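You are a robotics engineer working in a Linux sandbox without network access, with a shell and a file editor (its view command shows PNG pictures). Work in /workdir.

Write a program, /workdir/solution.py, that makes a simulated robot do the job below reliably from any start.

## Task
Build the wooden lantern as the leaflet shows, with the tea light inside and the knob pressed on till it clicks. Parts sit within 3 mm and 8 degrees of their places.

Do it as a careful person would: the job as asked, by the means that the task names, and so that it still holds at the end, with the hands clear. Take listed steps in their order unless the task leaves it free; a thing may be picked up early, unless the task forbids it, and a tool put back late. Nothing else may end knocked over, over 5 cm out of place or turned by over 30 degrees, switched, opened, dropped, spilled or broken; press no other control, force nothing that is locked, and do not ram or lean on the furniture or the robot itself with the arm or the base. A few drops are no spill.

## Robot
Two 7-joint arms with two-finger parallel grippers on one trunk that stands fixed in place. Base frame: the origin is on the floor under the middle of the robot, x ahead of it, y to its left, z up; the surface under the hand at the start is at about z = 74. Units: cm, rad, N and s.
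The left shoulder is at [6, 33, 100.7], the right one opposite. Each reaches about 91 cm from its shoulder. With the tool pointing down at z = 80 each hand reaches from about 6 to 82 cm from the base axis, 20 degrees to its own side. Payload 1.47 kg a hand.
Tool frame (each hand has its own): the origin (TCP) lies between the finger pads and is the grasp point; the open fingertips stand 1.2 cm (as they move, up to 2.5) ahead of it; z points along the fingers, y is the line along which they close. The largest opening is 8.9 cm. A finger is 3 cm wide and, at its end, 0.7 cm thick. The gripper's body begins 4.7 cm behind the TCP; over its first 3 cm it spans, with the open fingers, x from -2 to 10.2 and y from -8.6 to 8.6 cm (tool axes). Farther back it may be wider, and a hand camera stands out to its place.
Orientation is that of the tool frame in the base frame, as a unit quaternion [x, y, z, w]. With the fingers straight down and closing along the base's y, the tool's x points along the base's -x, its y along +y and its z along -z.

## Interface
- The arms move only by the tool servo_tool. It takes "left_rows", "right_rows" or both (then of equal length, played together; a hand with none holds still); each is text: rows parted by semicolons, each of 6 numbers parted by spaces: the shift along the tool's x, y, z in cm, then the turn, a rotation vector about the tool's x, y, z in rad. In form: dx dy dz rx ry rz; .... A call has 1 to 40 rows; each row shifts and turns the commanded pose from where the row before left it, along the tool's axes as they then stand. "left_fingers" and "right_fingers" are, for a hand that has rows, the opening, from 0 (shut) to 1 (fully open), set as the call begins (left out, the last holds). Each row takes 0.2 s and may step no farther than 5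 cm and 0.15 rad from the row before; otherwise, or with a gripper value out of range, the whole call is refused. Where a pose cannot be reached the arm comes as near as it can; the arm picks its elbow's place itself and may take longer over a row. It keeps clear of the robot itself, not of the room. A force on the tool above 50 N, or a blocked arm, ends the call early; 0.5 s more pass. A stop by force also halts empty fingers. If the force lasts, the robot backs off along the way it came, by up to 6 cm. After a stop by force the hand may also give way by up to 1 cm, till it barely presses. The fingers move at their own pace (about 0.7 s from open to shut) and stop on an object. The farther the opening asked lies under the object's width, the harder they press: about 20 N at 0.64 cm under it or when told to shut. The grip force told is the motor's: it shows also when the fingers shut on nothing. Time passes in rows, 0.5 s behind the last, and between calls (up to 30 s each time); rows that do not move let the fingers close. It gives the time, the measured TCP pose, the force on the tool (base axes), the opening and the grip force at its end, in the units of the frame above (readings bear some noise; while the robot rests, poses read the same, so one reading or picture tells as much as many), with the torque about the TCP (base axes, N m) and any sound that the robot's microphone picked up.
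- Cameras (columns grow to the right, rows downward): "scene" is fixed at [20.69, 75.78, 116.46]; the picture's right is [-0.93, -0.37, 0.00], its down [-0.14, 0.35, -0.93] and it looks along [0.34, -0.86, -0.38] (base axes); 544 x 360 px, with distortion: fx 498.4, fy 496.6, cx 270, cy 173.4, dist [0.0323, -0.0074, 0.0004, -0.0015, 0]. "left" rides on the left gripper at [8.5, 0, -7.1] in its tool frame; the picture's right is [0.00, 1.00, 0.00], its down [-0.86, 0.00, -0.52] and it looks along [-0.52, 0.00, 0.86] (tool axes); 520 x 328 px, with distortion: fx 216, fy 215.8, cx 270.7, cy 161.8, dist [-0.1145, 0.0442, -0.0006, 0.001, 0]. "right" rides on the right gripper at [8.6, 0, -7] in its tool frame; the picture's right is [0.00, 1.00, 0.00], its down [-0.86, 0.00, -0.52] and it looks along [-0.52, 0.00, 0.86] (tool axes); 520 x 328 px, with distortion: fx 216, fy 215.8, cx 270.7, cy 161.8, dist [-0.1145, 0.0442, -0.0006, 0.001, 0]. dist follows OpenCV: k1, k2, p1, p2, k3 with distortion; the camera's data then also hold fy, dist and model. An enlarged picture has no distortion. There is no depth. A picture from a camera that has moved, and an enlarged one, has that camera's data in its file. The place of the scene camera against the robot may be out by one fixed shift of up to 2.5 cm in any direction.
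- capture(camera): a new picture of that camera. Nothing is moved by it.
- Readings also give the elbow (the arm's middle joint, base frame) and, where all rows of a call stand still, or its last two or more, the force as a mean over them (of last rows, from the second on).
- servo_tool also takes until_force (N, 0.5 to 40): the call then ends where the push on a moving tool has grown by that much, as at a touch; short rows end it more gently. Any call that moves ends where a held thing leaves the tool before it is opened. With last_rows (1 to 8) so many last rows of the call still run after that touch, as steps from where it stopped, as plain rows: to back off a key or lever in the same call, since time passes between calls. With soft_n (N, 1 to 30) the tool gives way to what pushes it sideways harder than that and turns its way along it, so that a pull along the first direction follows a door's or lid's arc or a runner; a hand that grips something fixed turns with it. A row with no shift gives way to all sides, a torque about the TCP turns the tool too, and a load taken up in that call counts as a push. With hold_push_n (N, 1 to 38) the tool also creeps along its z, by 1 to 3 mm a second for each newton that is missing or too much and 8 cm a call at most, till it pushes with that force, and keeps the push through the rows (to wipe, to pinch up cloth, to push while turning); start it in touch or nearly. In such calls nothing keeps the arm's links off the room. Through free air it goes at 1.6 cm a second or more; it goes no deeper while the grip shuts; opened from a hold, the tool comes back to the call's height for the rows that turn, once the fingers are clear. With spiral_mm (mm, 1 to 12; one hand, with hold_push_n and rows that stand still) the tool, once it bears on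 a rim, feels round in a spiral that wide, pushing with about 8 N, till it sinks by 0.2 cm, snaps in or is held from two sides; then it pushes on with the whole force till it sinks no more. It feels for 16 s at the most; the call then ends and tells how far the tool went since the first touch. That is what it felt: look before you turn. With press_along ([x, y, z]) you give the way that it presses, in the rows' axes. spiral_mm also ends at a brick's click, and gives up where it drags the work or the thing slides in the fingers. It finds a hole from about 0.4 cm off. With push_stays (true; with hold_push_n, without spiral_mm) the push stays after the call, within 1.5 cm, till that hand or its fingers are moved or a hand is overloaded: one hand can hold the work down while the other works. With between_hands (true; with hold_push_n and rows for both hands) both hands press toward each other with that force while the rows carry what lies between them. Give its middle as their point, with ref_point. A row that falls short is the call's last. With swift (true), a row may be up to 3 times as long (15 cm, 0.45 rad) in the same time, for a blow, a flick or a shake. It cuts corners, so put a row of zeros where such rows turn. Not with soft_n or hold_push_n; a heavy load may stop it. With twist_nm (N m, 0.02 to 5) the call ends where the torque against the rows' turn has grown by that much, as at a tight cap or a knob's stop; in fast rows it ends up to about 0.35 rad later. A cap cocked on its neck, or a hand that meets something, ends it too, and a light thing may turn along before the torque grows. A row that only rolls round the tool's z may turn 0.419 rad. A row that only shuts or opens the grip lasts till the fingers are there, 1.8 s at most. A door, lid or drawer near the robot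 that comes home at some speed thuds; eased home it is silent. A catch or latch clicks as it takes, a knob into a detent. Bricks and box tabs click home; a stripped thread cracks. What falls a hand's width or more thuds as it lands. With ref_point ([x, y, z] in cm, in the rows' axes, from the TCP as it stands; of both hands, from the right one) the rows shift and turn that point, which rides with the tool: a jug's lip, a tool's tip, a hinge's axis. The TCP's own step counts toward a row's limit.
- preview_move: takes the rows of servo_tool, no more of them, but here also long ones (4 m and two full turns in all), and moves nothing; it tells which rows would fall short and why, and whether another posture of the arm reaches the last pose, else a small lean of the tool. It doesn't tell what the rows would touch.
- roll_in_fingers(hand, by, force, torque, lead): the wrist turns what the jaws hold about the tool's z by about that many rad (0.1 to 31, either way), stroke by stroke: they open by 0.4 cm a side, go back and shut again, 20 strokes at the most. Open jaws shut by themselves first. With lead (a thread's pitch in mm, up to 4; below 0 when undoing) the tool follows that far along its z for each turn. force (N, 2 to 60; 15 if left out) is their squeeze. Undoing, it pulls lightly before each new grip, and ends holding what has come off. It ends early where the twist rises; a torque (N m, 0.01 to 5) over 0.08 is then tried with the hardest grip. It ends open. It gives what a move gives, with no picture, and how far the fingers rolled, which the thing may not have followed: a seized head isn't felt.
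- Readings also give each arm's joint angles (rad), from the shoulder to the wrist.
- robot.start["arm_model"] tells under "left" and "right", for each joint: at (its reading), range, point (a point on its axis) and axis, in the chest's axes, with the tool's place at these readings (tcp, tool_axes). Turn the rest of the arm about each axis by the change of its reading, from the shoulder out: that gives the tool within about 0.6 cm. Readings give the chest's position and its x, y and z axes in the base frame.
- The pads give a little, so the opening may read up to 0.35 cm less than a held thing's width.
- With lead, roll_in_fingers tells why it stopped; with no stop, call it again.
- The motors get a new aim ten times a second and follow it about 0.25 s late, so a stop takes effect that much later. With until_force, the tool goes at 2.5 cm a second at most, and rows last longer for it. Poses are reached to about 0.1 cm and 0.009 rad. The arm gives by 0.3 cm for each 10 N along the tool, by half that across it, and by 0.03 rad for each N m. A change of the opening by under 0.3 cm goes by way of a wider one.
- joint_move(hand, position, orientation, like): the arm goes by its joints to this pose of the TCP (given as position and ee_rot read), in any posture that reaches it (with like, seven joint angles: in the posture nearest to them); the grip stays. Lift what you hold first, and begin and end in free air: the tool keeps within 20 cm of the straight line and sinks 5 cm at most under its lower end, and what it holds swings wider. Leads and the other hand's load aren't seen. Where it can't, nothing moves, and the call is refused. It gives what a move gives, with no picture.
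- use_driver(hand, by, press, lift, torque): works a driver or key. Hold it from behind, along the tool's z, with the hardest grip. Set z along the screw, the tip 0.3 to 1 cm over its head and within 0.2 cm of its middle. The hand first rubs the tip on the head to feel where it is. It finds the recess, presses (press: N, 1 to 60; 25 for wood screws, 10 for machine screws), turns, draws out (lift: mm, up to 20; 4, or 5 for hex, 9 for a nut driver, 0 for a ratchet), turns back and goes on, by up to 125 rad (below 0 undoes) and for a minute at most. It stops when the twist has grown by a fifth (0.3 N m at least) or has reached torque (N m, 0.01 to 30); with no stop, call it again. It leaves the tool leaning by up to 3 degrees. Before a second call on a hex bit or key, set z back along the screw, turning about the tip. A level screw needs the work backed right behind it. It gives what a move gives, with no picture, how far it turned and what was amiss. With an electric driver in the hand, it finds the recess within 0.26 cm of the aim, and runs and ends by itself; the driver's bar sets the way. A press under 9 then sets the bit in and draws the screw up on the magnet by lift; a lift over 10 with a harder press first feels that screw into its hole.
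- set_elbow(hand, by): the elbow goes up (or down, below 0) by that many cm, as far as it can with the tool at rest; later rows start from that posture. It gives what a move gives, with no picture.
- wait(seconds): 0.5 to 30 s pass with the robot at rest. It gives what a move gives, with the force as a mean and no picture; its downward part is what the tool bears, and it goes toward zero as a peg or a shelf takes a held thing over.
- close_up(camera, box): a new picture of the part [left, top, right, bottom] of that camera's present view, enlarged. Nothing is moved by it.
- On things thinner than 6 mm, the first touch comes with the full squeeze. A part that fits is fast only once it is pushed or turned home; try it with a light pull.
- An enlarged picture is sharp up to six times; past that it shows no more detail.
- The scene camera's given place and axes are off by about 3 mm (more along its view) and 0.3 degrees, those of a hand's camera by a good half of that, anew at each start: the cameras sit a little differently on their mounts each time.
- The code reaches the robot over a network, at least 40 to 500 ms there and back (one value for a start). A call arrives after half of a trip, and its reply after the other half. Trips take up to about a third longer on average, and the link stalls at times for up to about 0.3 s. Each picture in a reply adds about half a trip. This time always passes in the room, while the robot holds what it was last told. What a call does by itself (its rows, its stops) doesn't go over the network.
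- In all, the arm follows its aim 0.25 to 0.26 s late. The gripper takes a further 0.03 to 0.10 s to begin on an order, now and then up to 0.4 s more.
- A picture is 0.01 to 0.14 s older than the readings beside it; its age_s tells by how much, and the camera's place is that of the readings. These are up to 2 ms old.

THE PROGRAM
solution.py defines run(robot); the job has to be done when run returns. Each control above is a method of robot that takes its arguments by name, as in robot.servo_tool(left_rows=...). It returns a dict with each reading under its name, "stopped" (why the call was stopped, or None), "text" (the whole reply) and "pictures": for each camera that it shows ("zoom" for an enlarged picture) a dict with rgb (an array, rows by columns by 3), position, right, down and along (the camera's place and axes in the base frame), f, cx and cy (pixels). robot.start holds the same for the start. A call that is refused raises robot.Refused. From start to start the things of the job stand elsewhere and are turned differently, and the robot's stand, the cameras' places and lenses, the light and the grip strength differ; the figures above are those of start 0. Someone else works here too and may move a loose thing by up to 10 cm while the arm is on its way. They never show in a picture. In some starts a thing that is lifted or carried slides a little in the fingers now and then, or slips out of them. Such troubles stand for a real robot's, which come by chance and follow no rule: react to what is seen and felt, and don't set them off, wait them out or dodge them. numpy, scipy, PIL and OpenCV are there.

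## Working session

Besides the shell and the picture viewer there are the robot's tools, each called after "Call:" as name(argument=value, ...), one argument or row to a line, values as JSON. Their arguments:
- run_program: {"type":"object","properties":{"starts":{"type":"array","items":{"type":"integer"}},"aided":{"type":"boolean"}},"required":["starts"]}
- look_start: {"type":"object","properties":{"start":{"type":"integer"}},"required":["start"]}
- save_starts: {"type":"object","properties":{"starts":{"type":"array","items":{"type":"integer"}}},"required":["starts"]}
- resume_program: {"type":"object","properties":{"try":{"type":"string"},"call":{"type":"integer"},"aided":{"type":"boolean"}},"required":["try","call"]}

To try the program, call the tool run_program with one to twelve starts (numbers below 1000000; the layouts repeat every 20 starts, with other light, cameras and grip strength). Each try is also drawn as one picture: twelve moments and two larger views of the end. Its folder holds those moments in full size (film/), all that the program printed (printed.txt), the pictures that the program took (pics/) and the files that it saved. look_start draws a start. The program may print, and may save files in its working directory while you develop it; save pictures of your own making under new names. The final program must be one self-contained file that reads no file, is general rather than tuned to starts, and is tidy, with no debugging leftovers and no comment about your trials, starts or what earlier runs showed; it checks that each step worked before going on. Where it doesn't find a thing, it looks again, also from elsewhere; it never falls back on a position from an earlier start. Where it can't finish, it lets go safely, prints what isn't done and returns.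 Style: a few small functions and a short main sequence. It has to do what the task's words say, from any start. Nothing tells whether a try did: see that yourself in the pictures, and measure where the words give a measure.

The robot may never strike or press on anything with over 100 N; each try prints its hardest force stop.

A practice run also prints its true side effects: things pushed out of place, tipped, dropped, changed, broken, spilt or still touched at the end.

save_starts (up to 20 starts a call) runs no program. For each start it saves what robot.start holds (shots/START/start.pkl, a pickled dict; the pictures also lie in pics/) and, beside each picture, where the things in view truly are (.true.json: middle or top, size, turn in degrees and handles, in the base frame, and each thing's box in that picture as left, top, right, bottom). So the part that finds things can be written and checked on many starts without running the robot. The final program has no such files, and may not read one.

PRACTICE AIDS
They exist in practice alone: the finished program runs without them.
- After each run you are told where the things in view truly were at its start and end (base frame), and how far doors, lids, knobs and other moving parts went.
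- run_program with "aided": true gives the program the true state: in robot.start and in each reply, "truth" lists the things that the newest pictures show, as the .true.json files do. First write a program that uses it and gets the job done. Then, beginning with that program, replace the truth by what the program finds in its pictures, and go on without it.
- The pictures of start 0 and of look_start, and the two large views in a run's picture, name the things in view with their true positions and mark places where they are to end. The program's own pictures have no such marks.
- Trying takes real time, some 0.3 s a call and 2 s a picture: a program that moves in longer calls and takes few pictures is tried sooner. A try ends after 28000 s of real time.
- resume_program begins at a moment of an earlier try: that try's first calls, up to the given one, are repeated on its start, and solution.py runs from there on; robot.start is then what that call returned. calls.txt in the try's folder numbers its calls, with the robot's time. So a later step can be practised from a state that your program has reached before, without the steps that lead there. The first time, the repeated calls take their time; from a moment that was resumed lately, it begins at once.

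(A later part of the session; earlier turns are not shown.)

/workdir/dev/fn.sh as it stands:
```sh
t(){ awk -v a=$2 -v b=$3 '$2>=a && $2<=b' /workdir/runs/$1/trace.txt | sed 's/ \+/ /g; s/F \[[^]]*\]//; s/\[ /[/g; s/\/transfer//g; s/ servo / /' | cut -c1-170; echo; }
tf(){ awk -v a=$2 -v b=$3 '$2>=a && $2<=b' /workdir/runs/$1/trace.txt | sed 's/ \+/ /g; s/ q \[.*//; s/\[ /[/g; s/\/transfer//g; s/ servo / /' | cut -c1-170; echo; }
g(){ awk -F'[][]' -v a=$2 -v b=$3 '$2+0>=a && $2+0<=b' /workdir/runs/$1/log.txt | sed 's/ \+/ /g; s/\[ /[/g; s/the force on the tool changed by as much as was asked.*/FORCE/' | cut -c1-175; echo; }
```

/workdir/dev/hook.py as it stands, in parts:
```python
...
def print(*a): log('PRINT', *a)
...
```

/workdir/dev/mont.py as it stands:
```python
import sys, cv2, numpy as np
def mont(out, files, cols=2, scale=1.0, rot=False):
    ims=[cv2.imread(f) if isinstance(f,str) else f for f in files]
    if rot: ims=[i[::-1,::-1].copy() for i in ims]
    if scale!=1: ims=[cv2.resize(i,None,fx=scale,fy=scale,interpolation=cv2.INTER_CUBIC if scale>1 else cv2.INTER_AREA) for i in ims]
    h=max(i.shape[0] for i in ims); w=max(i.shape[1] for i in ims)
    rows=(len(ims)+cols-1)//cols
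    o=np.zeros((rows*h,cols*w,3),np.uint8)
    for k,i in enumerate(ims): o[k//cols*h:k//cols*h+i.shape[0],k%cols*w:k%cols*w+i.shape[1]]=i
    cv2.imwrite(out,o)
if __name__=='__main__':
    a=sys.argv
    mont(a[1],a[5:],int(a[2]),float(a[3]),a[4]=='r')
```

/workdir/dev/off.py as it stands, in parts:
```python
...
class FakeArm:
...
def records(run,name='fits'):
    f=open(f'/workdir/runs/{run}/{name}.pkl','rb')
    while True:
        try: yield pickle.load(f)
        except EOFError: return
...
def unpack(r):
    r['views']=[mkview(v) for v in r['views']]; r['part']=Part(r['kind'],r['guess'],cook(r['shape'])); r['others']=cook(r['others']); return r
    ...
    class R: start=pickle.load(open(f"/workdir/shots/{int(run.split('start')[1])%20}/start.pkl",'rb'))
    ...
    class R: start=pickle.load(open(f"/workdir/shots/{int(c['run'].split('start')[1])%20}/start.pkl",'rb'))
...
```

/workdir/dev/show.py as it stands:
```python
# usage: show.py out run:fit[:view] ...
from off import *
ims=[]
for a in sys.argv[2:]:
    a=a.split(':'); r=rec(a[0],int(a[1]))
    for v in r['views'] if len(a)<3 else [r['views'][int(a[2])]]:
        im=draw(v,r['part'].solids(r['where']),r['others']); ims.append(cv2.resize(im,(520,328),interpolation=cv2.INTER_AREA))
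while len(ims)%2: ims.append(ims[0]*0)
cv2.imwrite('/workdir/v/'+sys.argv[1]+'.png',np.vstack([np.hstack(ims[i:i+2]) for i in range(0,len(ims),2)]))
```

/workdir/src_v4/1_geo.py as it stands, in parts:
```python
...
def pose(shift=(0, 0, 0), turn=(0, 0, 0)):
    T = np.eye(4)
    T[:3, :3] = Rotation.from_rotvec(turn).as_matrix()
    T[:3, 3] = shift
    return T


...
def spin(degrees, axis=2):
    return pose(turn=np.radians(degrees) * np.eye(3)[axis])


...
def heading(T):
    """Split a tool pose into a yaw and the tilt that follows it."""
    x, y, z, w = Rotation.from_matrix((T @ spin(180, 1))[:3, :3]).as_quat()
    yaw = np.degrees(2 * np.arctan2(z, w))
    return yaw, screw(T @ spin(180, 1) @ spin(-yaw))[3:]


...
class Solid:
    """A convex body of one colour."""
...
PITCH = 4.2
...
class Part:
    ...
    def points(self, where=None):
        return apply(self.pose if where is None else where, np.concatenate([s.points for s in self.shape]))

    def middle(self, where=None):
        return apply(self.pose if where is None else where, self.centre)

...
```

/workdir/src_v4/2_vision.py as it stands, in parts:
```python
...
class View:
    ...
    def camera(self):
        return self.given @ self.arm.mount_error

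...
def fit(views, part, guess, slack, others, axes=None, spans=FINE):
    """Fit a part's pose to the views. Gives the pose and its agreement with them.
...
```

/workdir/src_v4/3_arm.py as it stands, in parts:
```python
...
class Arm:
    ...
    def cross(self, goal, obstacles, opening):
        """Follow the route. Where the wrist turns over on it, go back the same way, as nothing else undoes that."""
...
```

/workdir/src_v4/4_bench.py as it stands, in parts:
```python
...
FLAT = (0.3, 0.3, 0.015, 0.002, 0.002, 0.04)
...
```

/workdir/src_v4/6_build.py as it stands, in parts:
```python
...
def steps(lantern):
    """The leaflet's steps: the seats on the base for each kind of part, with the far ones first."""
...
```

View /workdir/v/a.png

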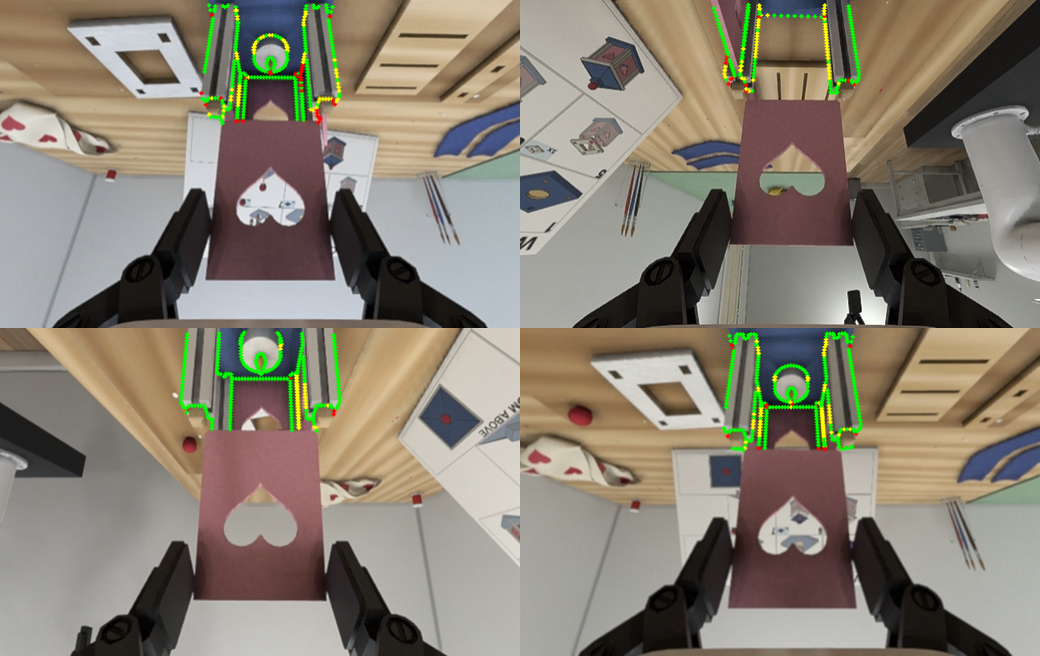

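```bash
cd /workdir/dev && cat > t30.py <<'E'
from off import *
import os
rows={}
for run in sorted(os.listdir('../runs')):
    if run[:3] not in('020','021','022','023'): continue
    prev=None; last=None
    for j,r in enumerate(records(run)):
        if r['name']=='take_aim' and r['kind']=='base' and prev and prev['name']=='take_aim' and prev['kind']!='base' and last=='take' and r['truth'] and prev['truth']:
            tool=r['views'][0]['tool']; lean=-np.degrees((spin(-heading(tool)[0])[:3,:3]@heading(tool)[1])[1]); d=-tool[:3,0]*(1,1,0); d/=norm(d)
            tb=np.array(r['truth'][0]['centre']); p=Part(prev['kind'],prev['where']); tp=min(prev['truth'],key=lambda t:norm(p.middle()-t['centre']))['centre']
            ep=(p.middle()-tp); el=r['where'][:3,3]-tb+(0,0,0.9); s=np.cross(d,(0,0,1))
            if norm(el)<0.6 and norm(ep[:2])<0.7: rows.setdefault((prev['kind'],int(np.digitize(lean,(-15,15)))),[]).append((ep@d,el@d,(el-ep)@d,(el-ep)@s,ep[2],el[2]))
        if r['name']!='take_aim': last=r['name']
        elif r['kind']=='base': last='aim'
        prev=r
for k in sorted(rows): R=np.array(rows[k]); print(k,len(R),'mean',R.mean(0),'sd',R.std(0)[2:4])
E
python3 t30.py; cat > t31.py <<'E'
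from off import *
L=pickle.load(open('obl.pkl','rb'))
def alt(shape,grow,tall):
    out=[]
    for s in shape:
        P=s.points.copy()
        if s.colour=='white' and np.ptp(P[:,2])>9:
            c=np.sign(P[:,:2].mean(0))*PITCH; P[:,:2]+=grow*np.sign(P[:,:2]-c)*(abs(P[:,:2]-c)>0.8); P[P[:,2]>9,2]+=tall; out.append(Solid('white',P))
        else: out.append(s)
    return out
for grow,tall in((0,0),(0.04,0),(0,0.1),(0.04,0.1)):
    E=[];S=[]
    for a,b in L:
        p=Part('panel',a['where']); tp=min(a['truth'],key=lambda t:norm(p.middle()-t['centre']))['centre']; u=unpack(dict(b)); v=u['views'][0]; d=v.camera[:3,2]*(1,1,0); d/=norm(d)
        q=Part('base',u['guess'],alt(u['part'].shape,grow,tall)); w,s=fit(u['views'],q,u['guess'],FLAT,u['others'])
        E.append((w[:3,3]-b['truth'][0]['centre']-(p.middle()-tp))@d); S.append(s)
    print(grow,tall,'mean %.3f sd %.3f score %.3f'%(np.mean(E),np.std(E),np.mean(S)))
E
python3 t31.py
```

```text
('frame', 1) 22 mean [-0.03 -0.02  0.01  0.01  0.02  0.02] sd [0.04 0.05]
('knob', 0) 1 mean [ 0.03  0.02 -0.01  0.03  0.06  0.  ] sd [0. 0.]
('knob', 1) 22 mean [ 0.02 -0.05 -0.06  0.01 -0.01  0.05] sd [0.06 0.05]
('panel', 0) 12 mean [-0.04  0.01  0.06 -0.   -0.02 -0.01] sd [0.06 0.08]
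('panel', 1) 73 mean [ 0.01 -0.01 -0.02  0.   -0.02 -0.  ] sd [0.12 0.07]
('panel', 2) 18 mean [ 0.02 -0.1  -0.11  0.01 -0.03  0.  ] sd [0.06 0.06]
('post', 0) 13 mean [-0.01 -0.01 -0.   -0.01 -0.08 -0.03] sd [0.03 0.04]
('post', 1) 100 mean [-0.07 -0.04  0.03 -0.   -0.06 -0.04] sd [0.06 0.05]
('post', 2) 1 mean [ 0.04 -0.07 -0.12 -0.15  0.07  0.01] sd [0. 0.]
('roof', 0) 2 mean [ 0.    0.05  0.05  0.05  0.1  -0.03] sd [0.03 0.  ]
('roof', 1) 20 mean [ 0.   -0.03 -0.03  0.02  0.07  0.02] sd [0.06 0.05]
('tea light', 1) 26 mean [-0.03 -0.02  0.01  0.01  0.04 -0.02] sd [0.04 0.03]
('tea light', 2) 2 mean [-0.04 -0.05 -0.01 -0.   -0.02 -0.01] sd [0.04 0.01]
0 0 mean -0.117 sd 0.057 score 0.747
0.04 0 mean -0.099 sd 0.064 score 0.694
0 0.1 mean -0.120 sd 0.063 score 0.737
0.04 0.1 mean -0.087 sd 0.082 score 0.659
```

```bash
cd /workdir/dev && python3 show.py a 023_start43:64 023_start43:87 023_start43:88 && . ./fn.sh && tf 023_start43 1085 1120
```

```text
479 1087.0 l enter/seat_load [49.74, -1.55, 98.47] F [0.1, 0.5, 0.6] w 0.41 22.0
480 1088.3 l settle/enter/seat_load [49.8, -1.5, 98.08] F [0.9, 0.4, 4.2] w 0.41 21.5
481 1089.4 l settle/enter/seat_load [49.84, -1.54, 98.06] F [1.2, -0.8, 5.3] w 0.41 21.7
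482 1090.6 l settle/enter/seat_load [49.87, -1.54, 98.05] F [1.0, -0.9, 5.8] w 0.41 22.0
483 1091.7 l settle/enter/seat_load [49.86, -1.49, 98.05] F [0.3, -0.3, 6.7] w 0.41 21.9
484 1092.8 l settle/enter/seat_load [49.91, -1.52, 98.01] F [1.4, 0.1, 8.0] w 0.41 21.1
485 1093.9 l settle/enter/seat_load [49.95, -1.5, 97.99] F [1.7, -0.4, 10.1] w 0.41 22.0
486 1095.0 l settle/enter/seat_load [49.86, -1.43, 97.96] F [1.0, 0.1, 9.9] w 0.41 21.9
487 1096.1 l settle/enter/seat_load [49.84, -1.53, 97.81] F [0.3, -0.2, 9.4] w 0.41 21.9
488 1097.2 l settle/enter/seat_load [49.85, -1.52, 97.77] F [1.0, -0.7, 10.4] w 0.41 21.9
489 1098.4 l settle/enter/seat_load [49.72, -1.44, 97.75] F [1.5, -0.1, 9.3] w 0.41 21.6
490 1101.7 l enter/seat_load [49.64, -1.58, 96.55] F [0.3, -0.5, 7.9] w 0.41 21.9
491 1107.4 l lower/press_home/seat_load [49.45, -1.41, 86.45] F [0.7, -0.7, 1.3] w 0.41 21.4
492 1109.5 l press_home/seat_load [49.46, -1.43, 86.13] F [-1.2, -0.6, 4.9] w 0.41 22.1
493 1110.8 l press_home/seat_load [49.45, -1.57, 85.99] F [0.3, -0.9, 9.0] w 0.41 21.7
494 1112.5 l grip/let_go [49.42, -1.53, 85.97] F [-0.4, -0.2, -0.4] w 1.61 0.0
495 1114.6 l let_go [49.41, -1.36, 90.22] F [-0.3, -0.2, 0.8] w 1.61 0.1
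```

View /workdir/v/a.png

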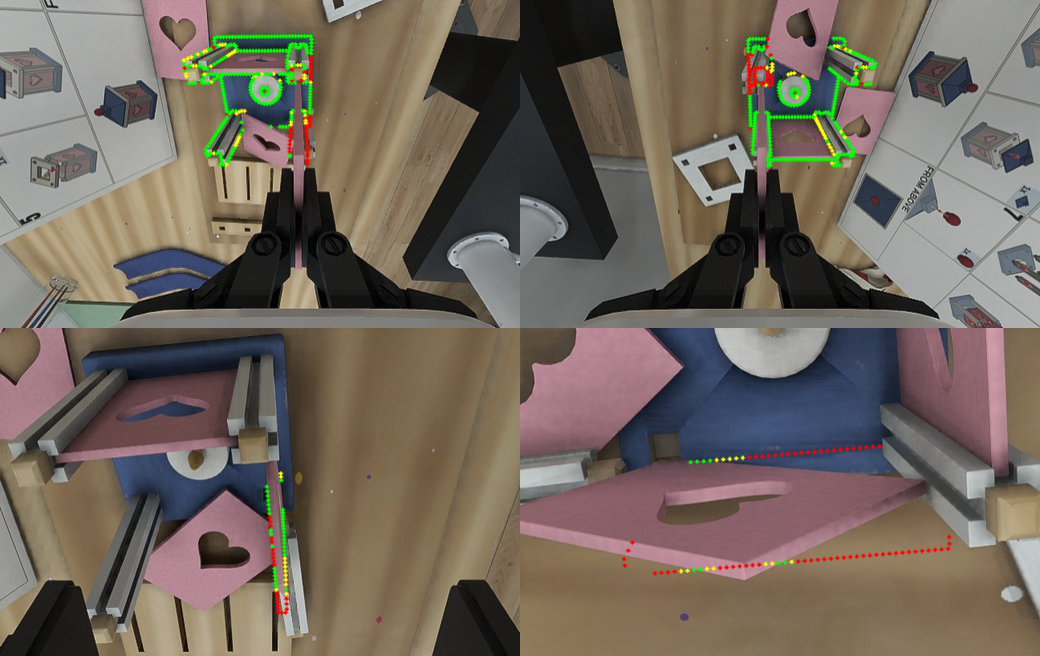

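```bash
cd /workdir/dev && cat > t32.py <<'E'
# seated posts / panels: offset of top and middle from the seat, as measured
from off import *
import os
rows={'post':[],'panel':[],'frame':[],'roof':[],'knob':[],'tea light':[]}
for run in sorted(os.listdir('../runs')):
    if run[:3] not in('022','023'): continue
    prev=None
    for j,r in enumerate(records(run)):
        if r['name']=='examine' and r['kind']=='base' and prev and prev['name']=='examine' and prev['kind'] in rows and r['views'][0]['tool'].tobytes()==prev['views'][0]['tool'].tobytes():
            L=Part('base',r['where']); p=Part(prev['kind'],prev['where']); S=steps(L)[p.kind]
            seat=min(S,key=lambda T:norm(p.middle()-p.middle(L.pose@T))); o=inv(L.pose@seat)@p.pose; m=p.middle(o)-p.centre; z=o[:3,2]*np.sign(o[2,2])
            if norm(m)<1: rows[p.kind].append((np.hypot(*m[:2]),np.hypot(*(m[:2]+z[:2]*5.5)),np.degrees(np.arccos(min(z[2],1))),m[2],int(run[1:3]+run[-2:]),j))
        prev=r
for k,R in rows.items():
    R=np.array(R); print(k,len(R),'pct50/90/100',[np.percentile(R[:,i],(50,90,100)).round(2).tolist() for i in range(4)],'zmin',R[:,3].min().round(2))
    if k in('post','panel'): print(R[np.argsort(-R[:,1])[:7]])
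E
python3 t32.py
```

```text
post 100 pct50/90/100 [[0.04, 0.07, 0.11], [0.04, 0.09, 0.13], [0.15, 0.25, 0.47], [0.04, 0.1, 0.2]] zmin -0.07
[[   0.11    0.13    0.22   -0.06 2344.     49.  ]
 [   0.08    0.12    0.43    0.05 2344.     15.  ]
 [   0.09    0.12    0.35    0.09 2348.     27.  ]
 [   0.09    0.11    0.2     0.04 2344.     51.  ]
 [   0.08    0.11    0.24   -0.06 2352.     28.  ]
 [   0.08    0.1     0.26    0.08 2274.     27.  ]
 [   0.08    0.1     0.15    0.03 2344.     57.  ]]
panel 78 pct50/90/100 [[0.09, 0.17, 0.55], [0.08, 0.18, 0.57], [0.26, 0.65, 4.31], [-0.05, 0.01, 0.85]] zmin -0.44
[[   0.16    0.57    4.31    0.85 2344.    139.  ]
 [   0.55    0.56    0.14   -0.06 2263.     47.  ]
 [   0.3     0.31    0.23   -0.01 2343.     60.  ]
 [   0.27    0.29    0.23   -0.05 2263.     59.  ]
 [   0.25    0.25    0.05   -0.1  2275.     55.  ]
 [   0.25    0.25    0.08   -0.07 2352.     70.  ]
 [   0.07    0.18    1.31   -0.44 2277.     49.  ]]
frame 11 pct50/90/100 [[0.05, 0.07, 0.08], [0.06, 0.09, 0.09], [0.21, 0.34, 0.36], [0.02, 0.09, 0.11]] zmin -0.04
roof 11 pct50/90/100 [[0.06, 0.09, 0.11], [0.07, 0.11, 0.14], [0.26, 0.32, 0.41], [0.02, 0.06, 0.08]] zmin -0.02
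knob 11 pct50/90/100 [[0.02, 0.03, 0.05], [0.05, 0.15, 0.18], [0.53, 1.16, 1.64], [-0.05, 0.03, 0.06]] zmin -0.1
tea light 14 pct50/90/100 [[0.08, 0.1, 0.1], [0.1, 0.17, 0.18], [0.57, 0.85, 0.98], [0.03, 0.05, 0.06]] zmin -0.02
```

```bash
cd /workdir; ls; cat mk.sh; wc -l src/*; cat src/1_geo.py src/2_vision.py
```

```text
__pycache__
dev
mk.sh
pics
runs
shots
solution.py
src
src_v1
src_v2
src_v3
src_v4
start0
v
#!/bin/sh
cd /workdir; cat src/[1-9]_*.py "$@" > solution.py; python3 -m py_compile solution.py
  217 src/1_geo.py
  273 src/2_vision.py
  232 src/3_arm.py
  238 src/4_bench.py
  250 src/5_plan.py
  279 src/6_build.py
 1489 total
"""Builds the wooden lantern: base, tea light, posts, panels, frame, roof, knob.

Every part has a model made of coloured convex solids. The models are fitted to the colour
edges in the hand cameras' pictures, and they serve to choose grasps that touch nothing else.
Poses are 4 x 4 matrices in the base frame, lengths are in cm.
"""
import collections
import contextlib
import functools
import itertools

import cv2
import numpy as np
from numpy.linalg import inv, norm
from scipy.ndimage import gaussian_filter1d, map_coordinates
from scipy.optimize import least_squares, linprog
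from scipy.spatial import ConvexHull
from scipy.spatial.transform import Rotation

RANDOM = np.random.default_rng(0)


class Trouble(Exception):
    """A step did not work out."""


class Stuck(Trouble):
    """A part cannot be found or is hard to reach, and asking again at once will hardly change that."""


# ---------------------------------------------------------------- poses

def pose(shift=(0, 0, 0), turn=(0, 0, 0)):
    T = np.eye(4)
    T[:3, :3] = Rotation.from_rotvec(turn).as_matrix()
    T[:3, 3] = shift
    return T


def screw(T):
    """Shift and rotation vector of a pose."""
    return np.r_[T[:3, 3], Rotation.from_matrix(T[:3, :3]).as_rotvec()]


def spin(degrees, axis=2):
    return pose(turn=np.radians(degrees) * np.eye(3)[axis])


def shifted(T, shift):
    return T + np.outer(np.append(shift, 0), (0, 0, 0, 1))


def raised(T, height):
    return shifted(T, (0, 0, height))


def apply(T, points):
    return np.asarray(points, float) @ T[:3, :3].T + T[:3, 3]


def pointing_down(at, yaw=0, lean=0):
    """Tool pose; with lean above 0 the fingers point away from the camera's side."""
    return pose(at) @ spin(yaw) @ spin(180 - lean, 1)


def heading(T):
    """Split a tool pose into a yaw and the tilt that follows it."""
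    x, y, z, w = Rotation.from_matrix((T @ spin(180, 1))[:3, :3]).as_quat()
    yaw = np.degrees(2 * np.arctan2(z, w))
    return yaw, screw(T @ spin(180, 1) @ spin(-yaw))[3:]


# ---------------------------------------------------------------- shapes

class Solid:
    """A convex body of one colour."""

    def __init__(self, colour, points, planes=None):
        self.colour, self.points = colour, np.array(points, float)
        if planes is None:
            planes = np.unique(ConvexHull(self.points).equations.round(5), axis=0)
        self.planes, self.low, self.high = planes, self.points.min(axis=0), self.points.max(axis=0)

    def moved(self, T):
        normals = self.planes[:, :3] @ T[:3, :3].T
        return Solid(self.colour, apply(T, self.points), np.c_[normals, self.planes[:, 3] - normals @ T[:3, 3]])

    def distance(self, points):
        return (points @ self.planes[:, :3].T + self.planes[:, 3]).max(axis=-1)

    def hit(self, eye, rays, margin=0):
        """How far along each ray the body, grown by the margin, is met; infinite where it is missed."""
        slope = rays @ self.planes[:, :3].T + 1e-12
        reach = (margin - eye @ self.planes[:, :3].T - self.planes[:, 3]) / slope
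        enter = np.where(slope < 0, reach, 0).max(axis=1)
        leave = np.where(slope > 0, reach, np.inf).min(axis=1)
        return np.where(enter < leave, enter, np.inf)


def box(colour, xs, ys, zs):
    return Solid(colour, list(itertools.product(xs, ys, zs)))


def square(colour, levels, at=(0, 0)):
    """Square body from (half width, height) pairs."""
    return Solid(colour, [(at[0] + i * r, at[1] + j * r, z) for r, z in levels for i, j in CORNERS])


def turned(colour, levels):
    """Round body from (radius, height) pairs."""
    angles = np.radians(np.arange(0, 360, 15))
    return Solid(colour, [(r * np.cos(a), r * np.sin(a), z) for r, z in levels for a in angles])


CORNERS = [(1, 1), (1, -1), (-1, -1), (-1, 1)]
PITCH = 4.2
BASE_TOP, RECESS, POST, FRAME, TENON = 1.8, 0.6, 10.45, 1.2, 1.1
EAVE, BLOCK = 0.75, 5.2
HOLES = [(i * PITCH, j * PITCH) for i, j in CORNERS]

SHAPES = {
    'base': [square('blue', [(5.7, 0), (5.8, 0.12), (5.8, 1.72), (5.72, BASE_TOP)]),
             turned('wood', [(1.99, BASE_TOP), (1.99, BASE_TOP + 0.002)])]
    + [square('wood', [(0.52, BASE_TOP), (0.52, BASE_TOP + 0.002)], at) for at in HOLES],
    'tea light': [turned('white', [(1.82, 0), (1.9, 0.08), (1.9, 1.82), (1.82, 1.9)]),
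                  turned('wood', [(0.3, 1.9), (0.48, 2.5), (0.06, 3.9)])],
    'post': [square('white', [(0.32, 0), (0.32, POST)], (0.58 * i, 0.58 * j)) for i, j in CORNERS]
    + [square('white', [(0.5, 0), (0.5, POST - 0.002)]),
       square('wood', [(0.35, -TENON), (0.5, 0.15 - TENON), (0.5, 0)]),
       square('wood', [(0.5, POST), (0.5, POST + TENON - 0.15), (0.35, POST + TENON)])],
    'panel': [Solid('pink', [(i * x, j * 0.2, z) for x, z in [(3.4, 0), (3.65, 0.25), (3.65, 10.35)]
                             for i, j in CORNERS])],
    'frame': [square('white', [(5.7, 0), (5.8, 0.12), (5.8, 1.08), (5.7, FRAME)])]
    + [square('wood', [(r, -0.002), (r, FRAME + 0.002)], at) for r, at in [(2.8, (0, 0))] + [(0.55, at) for at in HOLES]],
    'roof': [square('blue', [(5.3, EAVE), (5.3, 1.15), (1.65, 3.65)]),
             square('blue', [(1.5, 3.65), (1.5, BLOCK)]),
             square('wood', [(2.6, 0), (2.75, 0.15), (2.75, EAVE)]),
             turned('wood', [(0.4, BLOCK), (0.4, 6.05), (0.27, 6.2)])],
    'knob': [turned('red', [(0.9, 0.3), (1.24, 0.95), (1.24, 1.85), (0.95, 2.35), (0.35, 2.6)]),
             turned('red', [(0.9, 0), (0.9, 0.3)])],
}
HEART = [(0, 3.6), (1.9, 5.6), (2.15, 6.5), (1.8, 7.1), (1.1, 7.3)]
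ROUND, REVERSIBLE = ('tea light', 'knob'), ('post', 'frame')
CUTOUTS = {'panel': Solid('', [(i * x, j, z) for x, z in HEART for i, j in CORNERS]),
           'frame': square('', [(2.8, -1), (2.8, 2)])}
COLOURS = {'blue': (-0.22, 0.33, 0.22), 'white': (0.02, -0.04, 0.16), 'pink': (0.46, 0.06, 0.22),
           'red': (1.15, 0.13, 0.42), 'wood': (0.22, -0.34, 0.19)}


class Part:
    def __init__(self, kind, where, shape=None):
        self.kind, self.pose, self.shape = kind, where, list(shape or SHAPES[kind])
        self.centre = (np.min([s.low for s in self.shape], 0) + np.max([s.high for s in self.shape], 0)) / 2
        self.doubted_at, self.put_off, self.moves, self.failures = np.zeros(3), 0, 0, []

    def solids(self, where=None):
        return [s.moved(self.pose if where is None else where) for s in self.shape]

    def points(self, where=None):
        return apply(self.pose if where is None else where, np.concatenate([s.points for s in self.shape]))

    def middle(self, where=None):
        return apply(self.pose if where is None else where, self.centre)

    def tipped(self, turn):
        """That turn, made about the part's middle."""
        return pose(self.centre) @ turn @ pose(-self.centre)


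def fingertip(opening):
    """How far the fingertips stand ahead of the TCP; they swing on links of 5.5 cm."""
    return np.sqrt(5.5 ** 2 - (opening / 2 - 0.9) ** 2) - 3.0


@functools.cache
def gripper(opening):
    """The hand in its tool frame: pads, fingers, links, palm, body, camera and the block on its back."""
    tip, y = fingertip(opening), opening / 2
    finger = [box('dark', (-1.55, 1.55), (y, y + 0.72), (tip - 4.6, tip)),
              box('dark', (-1.0, 1.0), (y, y + 1.45), (tip - 4.6, tip - 0.8)),
              Solid('dark', [(x, b, z) for x in (-1.7, 1.7) for b, z in
                             [(y, tip - 3.9), (y + 1.9, tip - 3.9), (y + 4.2, -4.7), (y + 4.2, -8), (1, -8)]])]
    return (finger + [s.moved(spin(180)) for s in finger]
            + [box('dark', (-2, 2), (-3.2, 3.2), (-7.7, -4.6)), box('dark', (-3.8, 3.8), (-5.2, 5.2), (-29.5, -7.7)),
               box('dark', (6.3, 10.4), (-2.5, 2.5), (-11, -4.7)), box('dark', (-6.3, -3), (-1.7, 1.7), (-11.7, -8))])


def skin(solids, spacing=0.4):
    """Points along the solids' edges and across their faces."""
    pairs = [pair for s in solids for pair in itertools.combinations(s.points, 2)]
    points = np.concatenate([np.linspace(a, b, int(norm(b - a) / min(2.25 * spacing, 0.9)) + 2) for a, b in pairs])
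    return points[np.unique(np.round(points / spacing), axis=0, return_index=True)[1]]


@functools.cache
def hand_skin(opening):
    solids = gripper(opening)
    return np.r_[skin(solids[0:2] + solids[3:5]), skin([solids[2]] + solids[5:], 1.5)]


def within(obstacles, low, high):
    return [s for s in obstacles if (s.high > low).all() and (s.low < high).all()]


def distances(points, obstacles):
    """Distance from each point to the obstacles, up to 3 cm."""
    least = np.full(len(points), 3.0)
    for s in within(obstacles, points.min(axis=0) - 3, points.max(axis=0) + 3):
        near = ((points > s.low - 3) & (points < s.high + 3)).all(axis=1)
        least[near] = np.minimum(least[near], s.distance(points[near]))
    return least


def headroom(points, obstacles, margin):
    """How far the points have to rise to pass over the obstacles by the margin."""
    near = within(obstacles, points.min(axis=0) - margin, points.max(axis=0) + (margin, margin, 100))
    return max([100 - s.hit(points + (0, 0, 100), np.array([0, 0, -1]), margin).min() for s in near] + [0])


# ---------------------------------------------------------------- seeing

FINE, WIDE = (0.7, 0.3, 0.12), (1.2, 0.6, 0.3, 0.12)


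class View:
    """One picture of a hand camera."""

    def __init__(self, arm, picture):
        self.arm, self.picture, self.rgb = arm, picture, picture['rgb'].astype(np.float32)
        self.given = np.eye(4)
        self.given[:3] = np.c_[picture['right'], picture['down'], picture['along'], picture['position']]
        self.f, self.fy = picture['f'], picture.get('fy', picture['f'])
        self.distortion = np.array(picture.get('dist', np.zeros(5)), float)
        self.hand = [s.moved(arm.pose) for s in gripper(arm.opening)[:6]]
        self.masks = {}

    @property
    def camera(self):
        return self.given @ self.arm.mount_error

    def project(self, points):
        x, y, z = np.moveaxis(apply(inv(self.camera), points), -1, 0)
        x, y = x / np.maximum(z, 0.5), y / np.maximum(z, 0.5)
        k1, k2, p1, p2, k3 = self.distortion
        r2 = np.minimum(x * x + y * y, 3.0)
        gain = 1 + r2 * (k1 + r2 * (k2 + r2 * k3))
        u = x * gain + 2 * p1 * x * y + p2 * (r2 + 2 * x * x)
        v = y * gain + 2 * p2 * x * y + p1 * (r2 + 2 * y * y)
        return np.stack([self.f * u + self.picture['cx'], self.fy * v + self.picture['cy']], -1)

    def rays(self, pixels):
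        lens = np.array([[self.f, 0, self.picture['cx']], [0, self.fy, self.picture['cy']], [0, 0, 1]])
        flat = cv2.undistortPoints(np.float32(pixels).reshape(-1, 1, 2), lens, self.distortion)[:, 0]
        rays = np.c_[flat, np.ones(len(flat))] @ self.camera[:3, :3].T
        return rays / norm(rays, axis=1, keepdims=True)

    def covers(self, pixels, margin=0):
        return ((pixels > margin) & (pixels < np.array(self.rgb.shape[1::-1]) - 1 - margin)).all(axis=-1)

    def mask(self, colour):
        """How much each pixel has that colour, from 0 to 1."""
        if colour not in self.masks:
            r, g, b = np.moveaxis(cv2.GaussianBlur(self.rgb, (0, 0), 0.7) + 2, -1, 0)
            red, blue, spread = COLOURS[colour]
            off = np.hypot(np.log(r / g) - red, np.log(b / g) - blue) / spread
            lit = np.clip((np.maximum(r, b) - (55 if colour == 'white' else 22)) / 15, 0, 1)
            self.masks[colour] = np.clip(2.5 - 2 * off, 0, 1) * lit
        return self.masks[colour]


def sample(image, pixels):
    return map_coordinates(image, [pixels[..., 1], pixels[..., 0]], order=1, mode='nearest')


def outline(view, solids, others):
    """Points on the colour edges of the solids that the view should show.

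    Gives the points, their outward normals in the picture and the colours inside and outside.
    """
    points, normals, owners = [], [], []
    for index, solid in enumerate(solids):
        pixels = view.project(solid.points)
        ring = cv2.convexHull(pixels.astype(np.float32), returnPoints=False)[:, 0]
        sides = pixels[np.roll(ring, -1)] - pixels[ring]
        lengths = norm(sides, axis=1) + 1e-9
        ends = np.cumsum(lengths)
        along = np.arange(1.5, ends[-1], np.clip(ends[-1] / 120, 3, 9))
        side = np.searchsorted(ends, along)
        share = ((ends[side] - along) / lengths[side])[:, None]
        points.append(solid.points[ring[side]] * share + solid.points[np.roll(ring, -1)[side]] * (1 - share))
        normals.append(sides[side, ::-1] * (1, -1) / lengths[side, None])
        owners.append(np.full(len(side), index))
    points, normals, owners = (np.concatenate(a) for a in (points, normals, owners))
    everything = solids + others + view.hand
    eye, rays = view.camera[:3, 3], points - view.camera[:3, 3]
    pixel = normals @ view.camera[:3, :2].T * (rays @ view.camera[:3, 2])[:, None] / view.f
    colours = np.array([s.colour for s in everything] + [''])
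    first = []
    for step in (-0.7, 1.0, 3.0):
        depths = [s.hit(eye, rays + step * pixel) for s in everything] + [np.full(len(rays), 1e6)]
        first.append(np.argmin(depths, axis=0))
    inner, outer, beyond = (colours[i] for i in first)
    keep = ((first[0] == owners) & (outer != inner) & (outer == beyond) & (outer != 'dark')
            & ((inner != 'wood') | (outer != '')) & view.covers(view.project(points), 4))
    return points[keep], normals[keep], inner[keep], outer[keep]


def find_edges(view, solids, others, span):
    """Search up to span cm across the expected edges. Gives points, normals, found pixels and hits."""
    points, normals, inner, outer = outline(view, solids, others)
    expected = view.project(points)
    if not len(points):
        return points, normals, expected, np.zeros(0, bool)
    limit = max(2.5, span * view.f / np.median(norm(points - view.camera[:3, 3], axis=1)))
    steps = np.arange(-limit - 3, limit + 3, 0.5)
    lines = expected[:, None] + normals[:, None] * steps[:, None]
    profile = np.zeros(lines.shape[:2])
    for colour in (set(inner) | set(outer)) - {'', 'wood'}:
        profile += sample(view.mask(colour), lines) * (1.0 * (inner == colour) - (outer == colour))[:, None]
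    drop = -gaussian_filter1d(profile, 2.5, axis=1, order=1) * 6.3
    best = (drop * (1 - 0.5 * (steps / limit) ** 2) * (abs(steps) <= limit)).argmax(axis=1)
    found = expected + normals * steps[best, None]
    across = np.arange(-2.5, 2.6, 0.5)
    for _ in range(2):
        lines = found[:, None] + normals[:, None] * across[:, None]
        shades = np.stack([sample(view.rgb[..., c], lines) for c in range(3)], -1)
        contrast = shades[:, :2].mean(axis=1) - shades[:, -2:].mean(axis=1)
        slope = np.maximum(-(np.diff(shades, axis=1) * contrast[:, None]).sum(axis=2), 1e-6) ** 2
        found = found + normals * (slope @ (across[1:] - 0.25) / slope.sum(axis=1))[:, None]
    return points, normals, found, (drop[np.arange(len(best)), best] > 0.35) & view.covers(found, 2)


def misfit(view, edges, change=np.eye(4)):
    """Pixels by which the found edges lie off the model after that change of its pose."""
    points, normals, found, hits = edges
    return ((view.project(apply(change, points[hits])) - found[hits]) * normals[hits]).sum(axis=1)


def agreement(views, solids, others):
    """Share of the expected edge points that the pictures bear out; the worst picture counts for half."""
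    edges = [find_edges(view, solids, others, 0.1) for view in views]
    good = np.array([(abs(misfit(view, e)) < 1.0 + view.f / 800).sum() for view, e in zip(views, edges)])
    expected = np.array([len(e[0]) for e in edges])
    overall = good.sum() / max(expected.sum(), 15)
    return (overall + (good / np.maximum(expected, 1)).min(where=expected >= 15, initial=overall)) / 2


def fit(views, part, guess, slack, others, axes=None, spans=FINE):
    """Fit a part's pose to the views. Gives the pose and its agreement with them.

    Slack is how far the guess may be off, along and about the axes (if none: level ones through the part).
    """
    axes, change = pose(part.middle(guess)) if axes is None else axes, np.zeros(6)

    def changed(x):
        return axes @ pose(x[:3], x[3:]) @ inv(axes) @ guess

    for span in spans:
        where = changed(change)
        edges = [find_edges(view, part.solids(where), others, span) for view in views]

        def residuals(x):
            moved = changed(x) @ inv(where)
            off = np.concatenate([misfit(view, e, moved) for view, e in zip(views, edges)]) / max(0.5, 4 * span)
            return np.r_[np.sign(off) * np.sqrt(np.log1p(off ** 2)), 2 * x / slack]

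        change = least_squares(residuals, change, x_scale=np.array(slack), max_nfev=15).x
    return changed(change), agreement(views, part.solids(changed(change)), others)


def calibrate(arm, views, base, others):
    """Find the error of the camera's mount, and the base's pose, from several views of the base."""
    x = np.zeros(12)
    for span in (1.2, 0.6, 0.25, 0.12, 0.1):
        where = base.pose @ pose(x[6:9], x[9:])
        arm.mount_error = pose(x[:3], x[3:6])
        edges = [find_edges(view, base.solids(where), others, span) for view in views]

        def residuals(x):
            arm.mount_error = pose(x[:3], x[3:6])
            moved = base.pose @ pose(x[6:9], x[9:]) @ inv(where)
            off = np.concatenate([misfit(view, e, moved) for view, e in zip(views, edges)]) / max(0.5, 6 * span)
            return np.r_[np.sign(off) * np.sqrt(np.log1p(off ** 2)), x[:3] / 0.1, x[3:6] / 0.001]

        x = least_squares(residuals, x, x_scale=np.tile([1, 1, 1, 0.03, 0.03, 0.03], 2), max_nfev=20).x
    arm.mount_error, where = pose(x[:3], x[3:6]), base.pose @ pose(x[6:9], x[9:])
    return where, agreement(views, base.solids(where), others)


CELL = 0.2
GRID = np.stack(np.meshgrid(np.arange(10, 100, CELL), np.arange(-75, 65, CELL), indexing='ij'), -1)


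def colour_map(views, colour, heights):
    """Top view: the share of the pictures that show the colour at each place and those heights."""
    total, count = 0, 0.3
    for view, height in itertools.product(views, heights):
        pixels = view.project(np.dstack([GRID, np.full(GRID.shape[:2], height)])).astype(np.float32)
        clear = cv2.erode((view.rgb.max(axis=2) > 52).astype(np.float32), np.ones((3, 3)))
        clear[int(0.9 * len(clear)):] = 0
        total += cv2.remap(view.mask(colour) * clear, pixels, None, cv2.INTER_LINEAR)
        count += cv2.remap(clear, pixels, None, cv2.INTER_LINEAR)
    return total / count


def cells(points):
    """Outline of the points in sixteenths of a map's cells."""
    return cv2.convexHull(np.int32(points[:, ::-1] / CELL * 16))


def footprint(solids):
    """Two averaging kernels: the solids' painted top view, and the rim around it."""
    half = int(max(abs(s.points[:, :2]).max() for s in solids) / CELL) + 8
    inside = np.zeros((2 * half + 1, 2 * half + 1), np.uint8)
    for s in sorted(solids, key=lambda s: s.points[:, 2].max()):
        painted = s.colour != 'wood' or np.ptp(s.points[:, 2]) > 0.1
        cv2.fillConvexPoly(inside, cells(s.points[:, :2] + half * CELL), int(painted), shift=4)
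    away = cv2.distanceTransform(1 - inside, cv2.DIST_L2, 5) * CELL
    rim = (away > 0.3) & (away < 1.3)
    return np.float32(inside / inside.sum()), np.float32(rim / rim.sum())


def spot(views, solids, heights, yaws, taken=()):
    """The likeliest place of an upright shape in the pictures, as a pose on the floor, or None."""
    own = colour_map(views, solids[0].colour, heights)
    rim_value = 0.4 * colour_map(views, 'wood', heights) - 0.6 * own
    scores = []
    for yaw in yaws:
        inside, rim = footprint([s.moved(spin(yaw)) for s in solids])
        scores.append(cv2.filter2D(own, -1, inside) + cv2.filter2D(rim_value, -1, rim))
    best = np.max(scores, axis=0)
    for solid in taken:
        best[cv2.fillConvexPoly(np.zeros(best.shape), cells(solid.points[:, :2] - GRID[0, 0]), 1, shift=4) > 0] = -1
    cell = np.unravel_index(best.argmax(), best.shape)
    return pose(np.r_[GRID[cell], 0]) @ spin(yaws[np.argmax(scores, axis=0)[cell]]) if best[cell] > 0.3 else None


class Clues:
    """What some pictures say about where a stray part may lie among the known things."""

    def __init__(self, views, part, others):
        self.views, self.part, self.maps = views, part, []
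        colour = part.shape[0].colour
        for view in views:
            rows, columns = view.rgb.shape[:2]
            rays, eye = view.rays(np.dstack(np.meshgrid(range(1, columns, 3), range(1, rows, 3)))), view.camera[:3, 3]
            depth = np.min([s.hit(eye, rays) for s in others + view.hand], axis=0).clip(0, 500)
            alike = np.min([s.hit(eye, rays, 0.25) if s.colour == colour else depth + 9 for s in others], axis=0)
            depth, explained = (cv2.resize(np.float32(a).reshape((rows + 1) // 3, -1), (columns, rows), interpolation=0)
                                for a in (depth, alike < depth + 0.5))
            self.maps.append((np.minimum(2 * view.mask(colour) - 1, 1 - explained), depth))

    def backing(self, points):
        """From -1 to 1: how far the pictures show the part's colour at the points; 0 where they are hidden."""
        total = 0
        for view, (colour, depth) in zip(self.views, self.maps):
            pixels = view.project(points)
            covered = view.covers(pixels)
            u, v = np.moveaxis(np.int32(pixels * covered[..., None] + 0.5), -1, 0)
            total += colour[v, u] * covered * (norm(points - view.camera[:3, 3], axis=-1) < depth[v, u] + 0.4)
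        return total / len(self.views)

    def probes(self, count):
        """Points in and around the part, weighted by whether they should show its colour."""
        painted = [s for s in self.part.shape if s.colour == self.part.shape[0].colour]
        corners = np.concatenate([s.points for s in painted])
        grown = np.minimum(np.ptp(corners, axis=0), 1.2)
        points = RANDOM.uniform(corners.min(axis=0) - grown, corners.max(axis=0) + grown, (30 * count, 3))
        away = distances(points, painted)
        inside, outside = points[away < 0][:2 * count], points[away > 0.4][:count]
        signs = np.sign(CUTOUTS[self.part.kind].distance(inside)) if self.part.kind in CUTOUTS else np.ones(len(inside))
        return np.r_[inside, outside], np.r_[signs / len(inside), np.full(count, -0.5 / count)]

    def rate(self, poses):
        points, weights = self.probes(400)
        return np.array([self.backing(apply(T, points)) @ weights for T in poses])

    def tumble(self, places, axes):
        """Let copies of the part tumble about the axes, from those places toward the poses that are backed best."""
        points, weights = self.probes(35)
        places = places[np.argsort(-self.backing(places))[:240]]
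        turns = Rotation.from_rotvec(RANDOM.uniform(-np.pi, np.pi, places.shape) * axes).as_matrix()
        for scale in np.geomspace(1, 0.08, 16):
            sizes = scale * np.linspace(0, 1, 14)[:, None, None] * RANDOM.normal(size=(2, 14, len(places), 3))
            places = places + 2 * sizes[0]
            turns = Rotation.from_rotvec(0.7 * sizes[1].reshape(-1, 3) * axes).as_matrix().reshape(14, -1, 3, 3) @ turns
            scores = self.backing((points - self.part.centre) @ turns.swapaxes(2, 3) + places[:, :, None]) @ weights
            kept = np.argsort(-scores.max(axis=0))[:int(0.85 * scores.shape[1])]
            places, turns = (a[scores.argmax(axis=0)[kept], kept] for a in (places, turns))
        return [pose(at, Rotation.from_matrix(R).as_rotvec()) @ pose(-self.part.centre) for at, R in zip(places, turns)]
```

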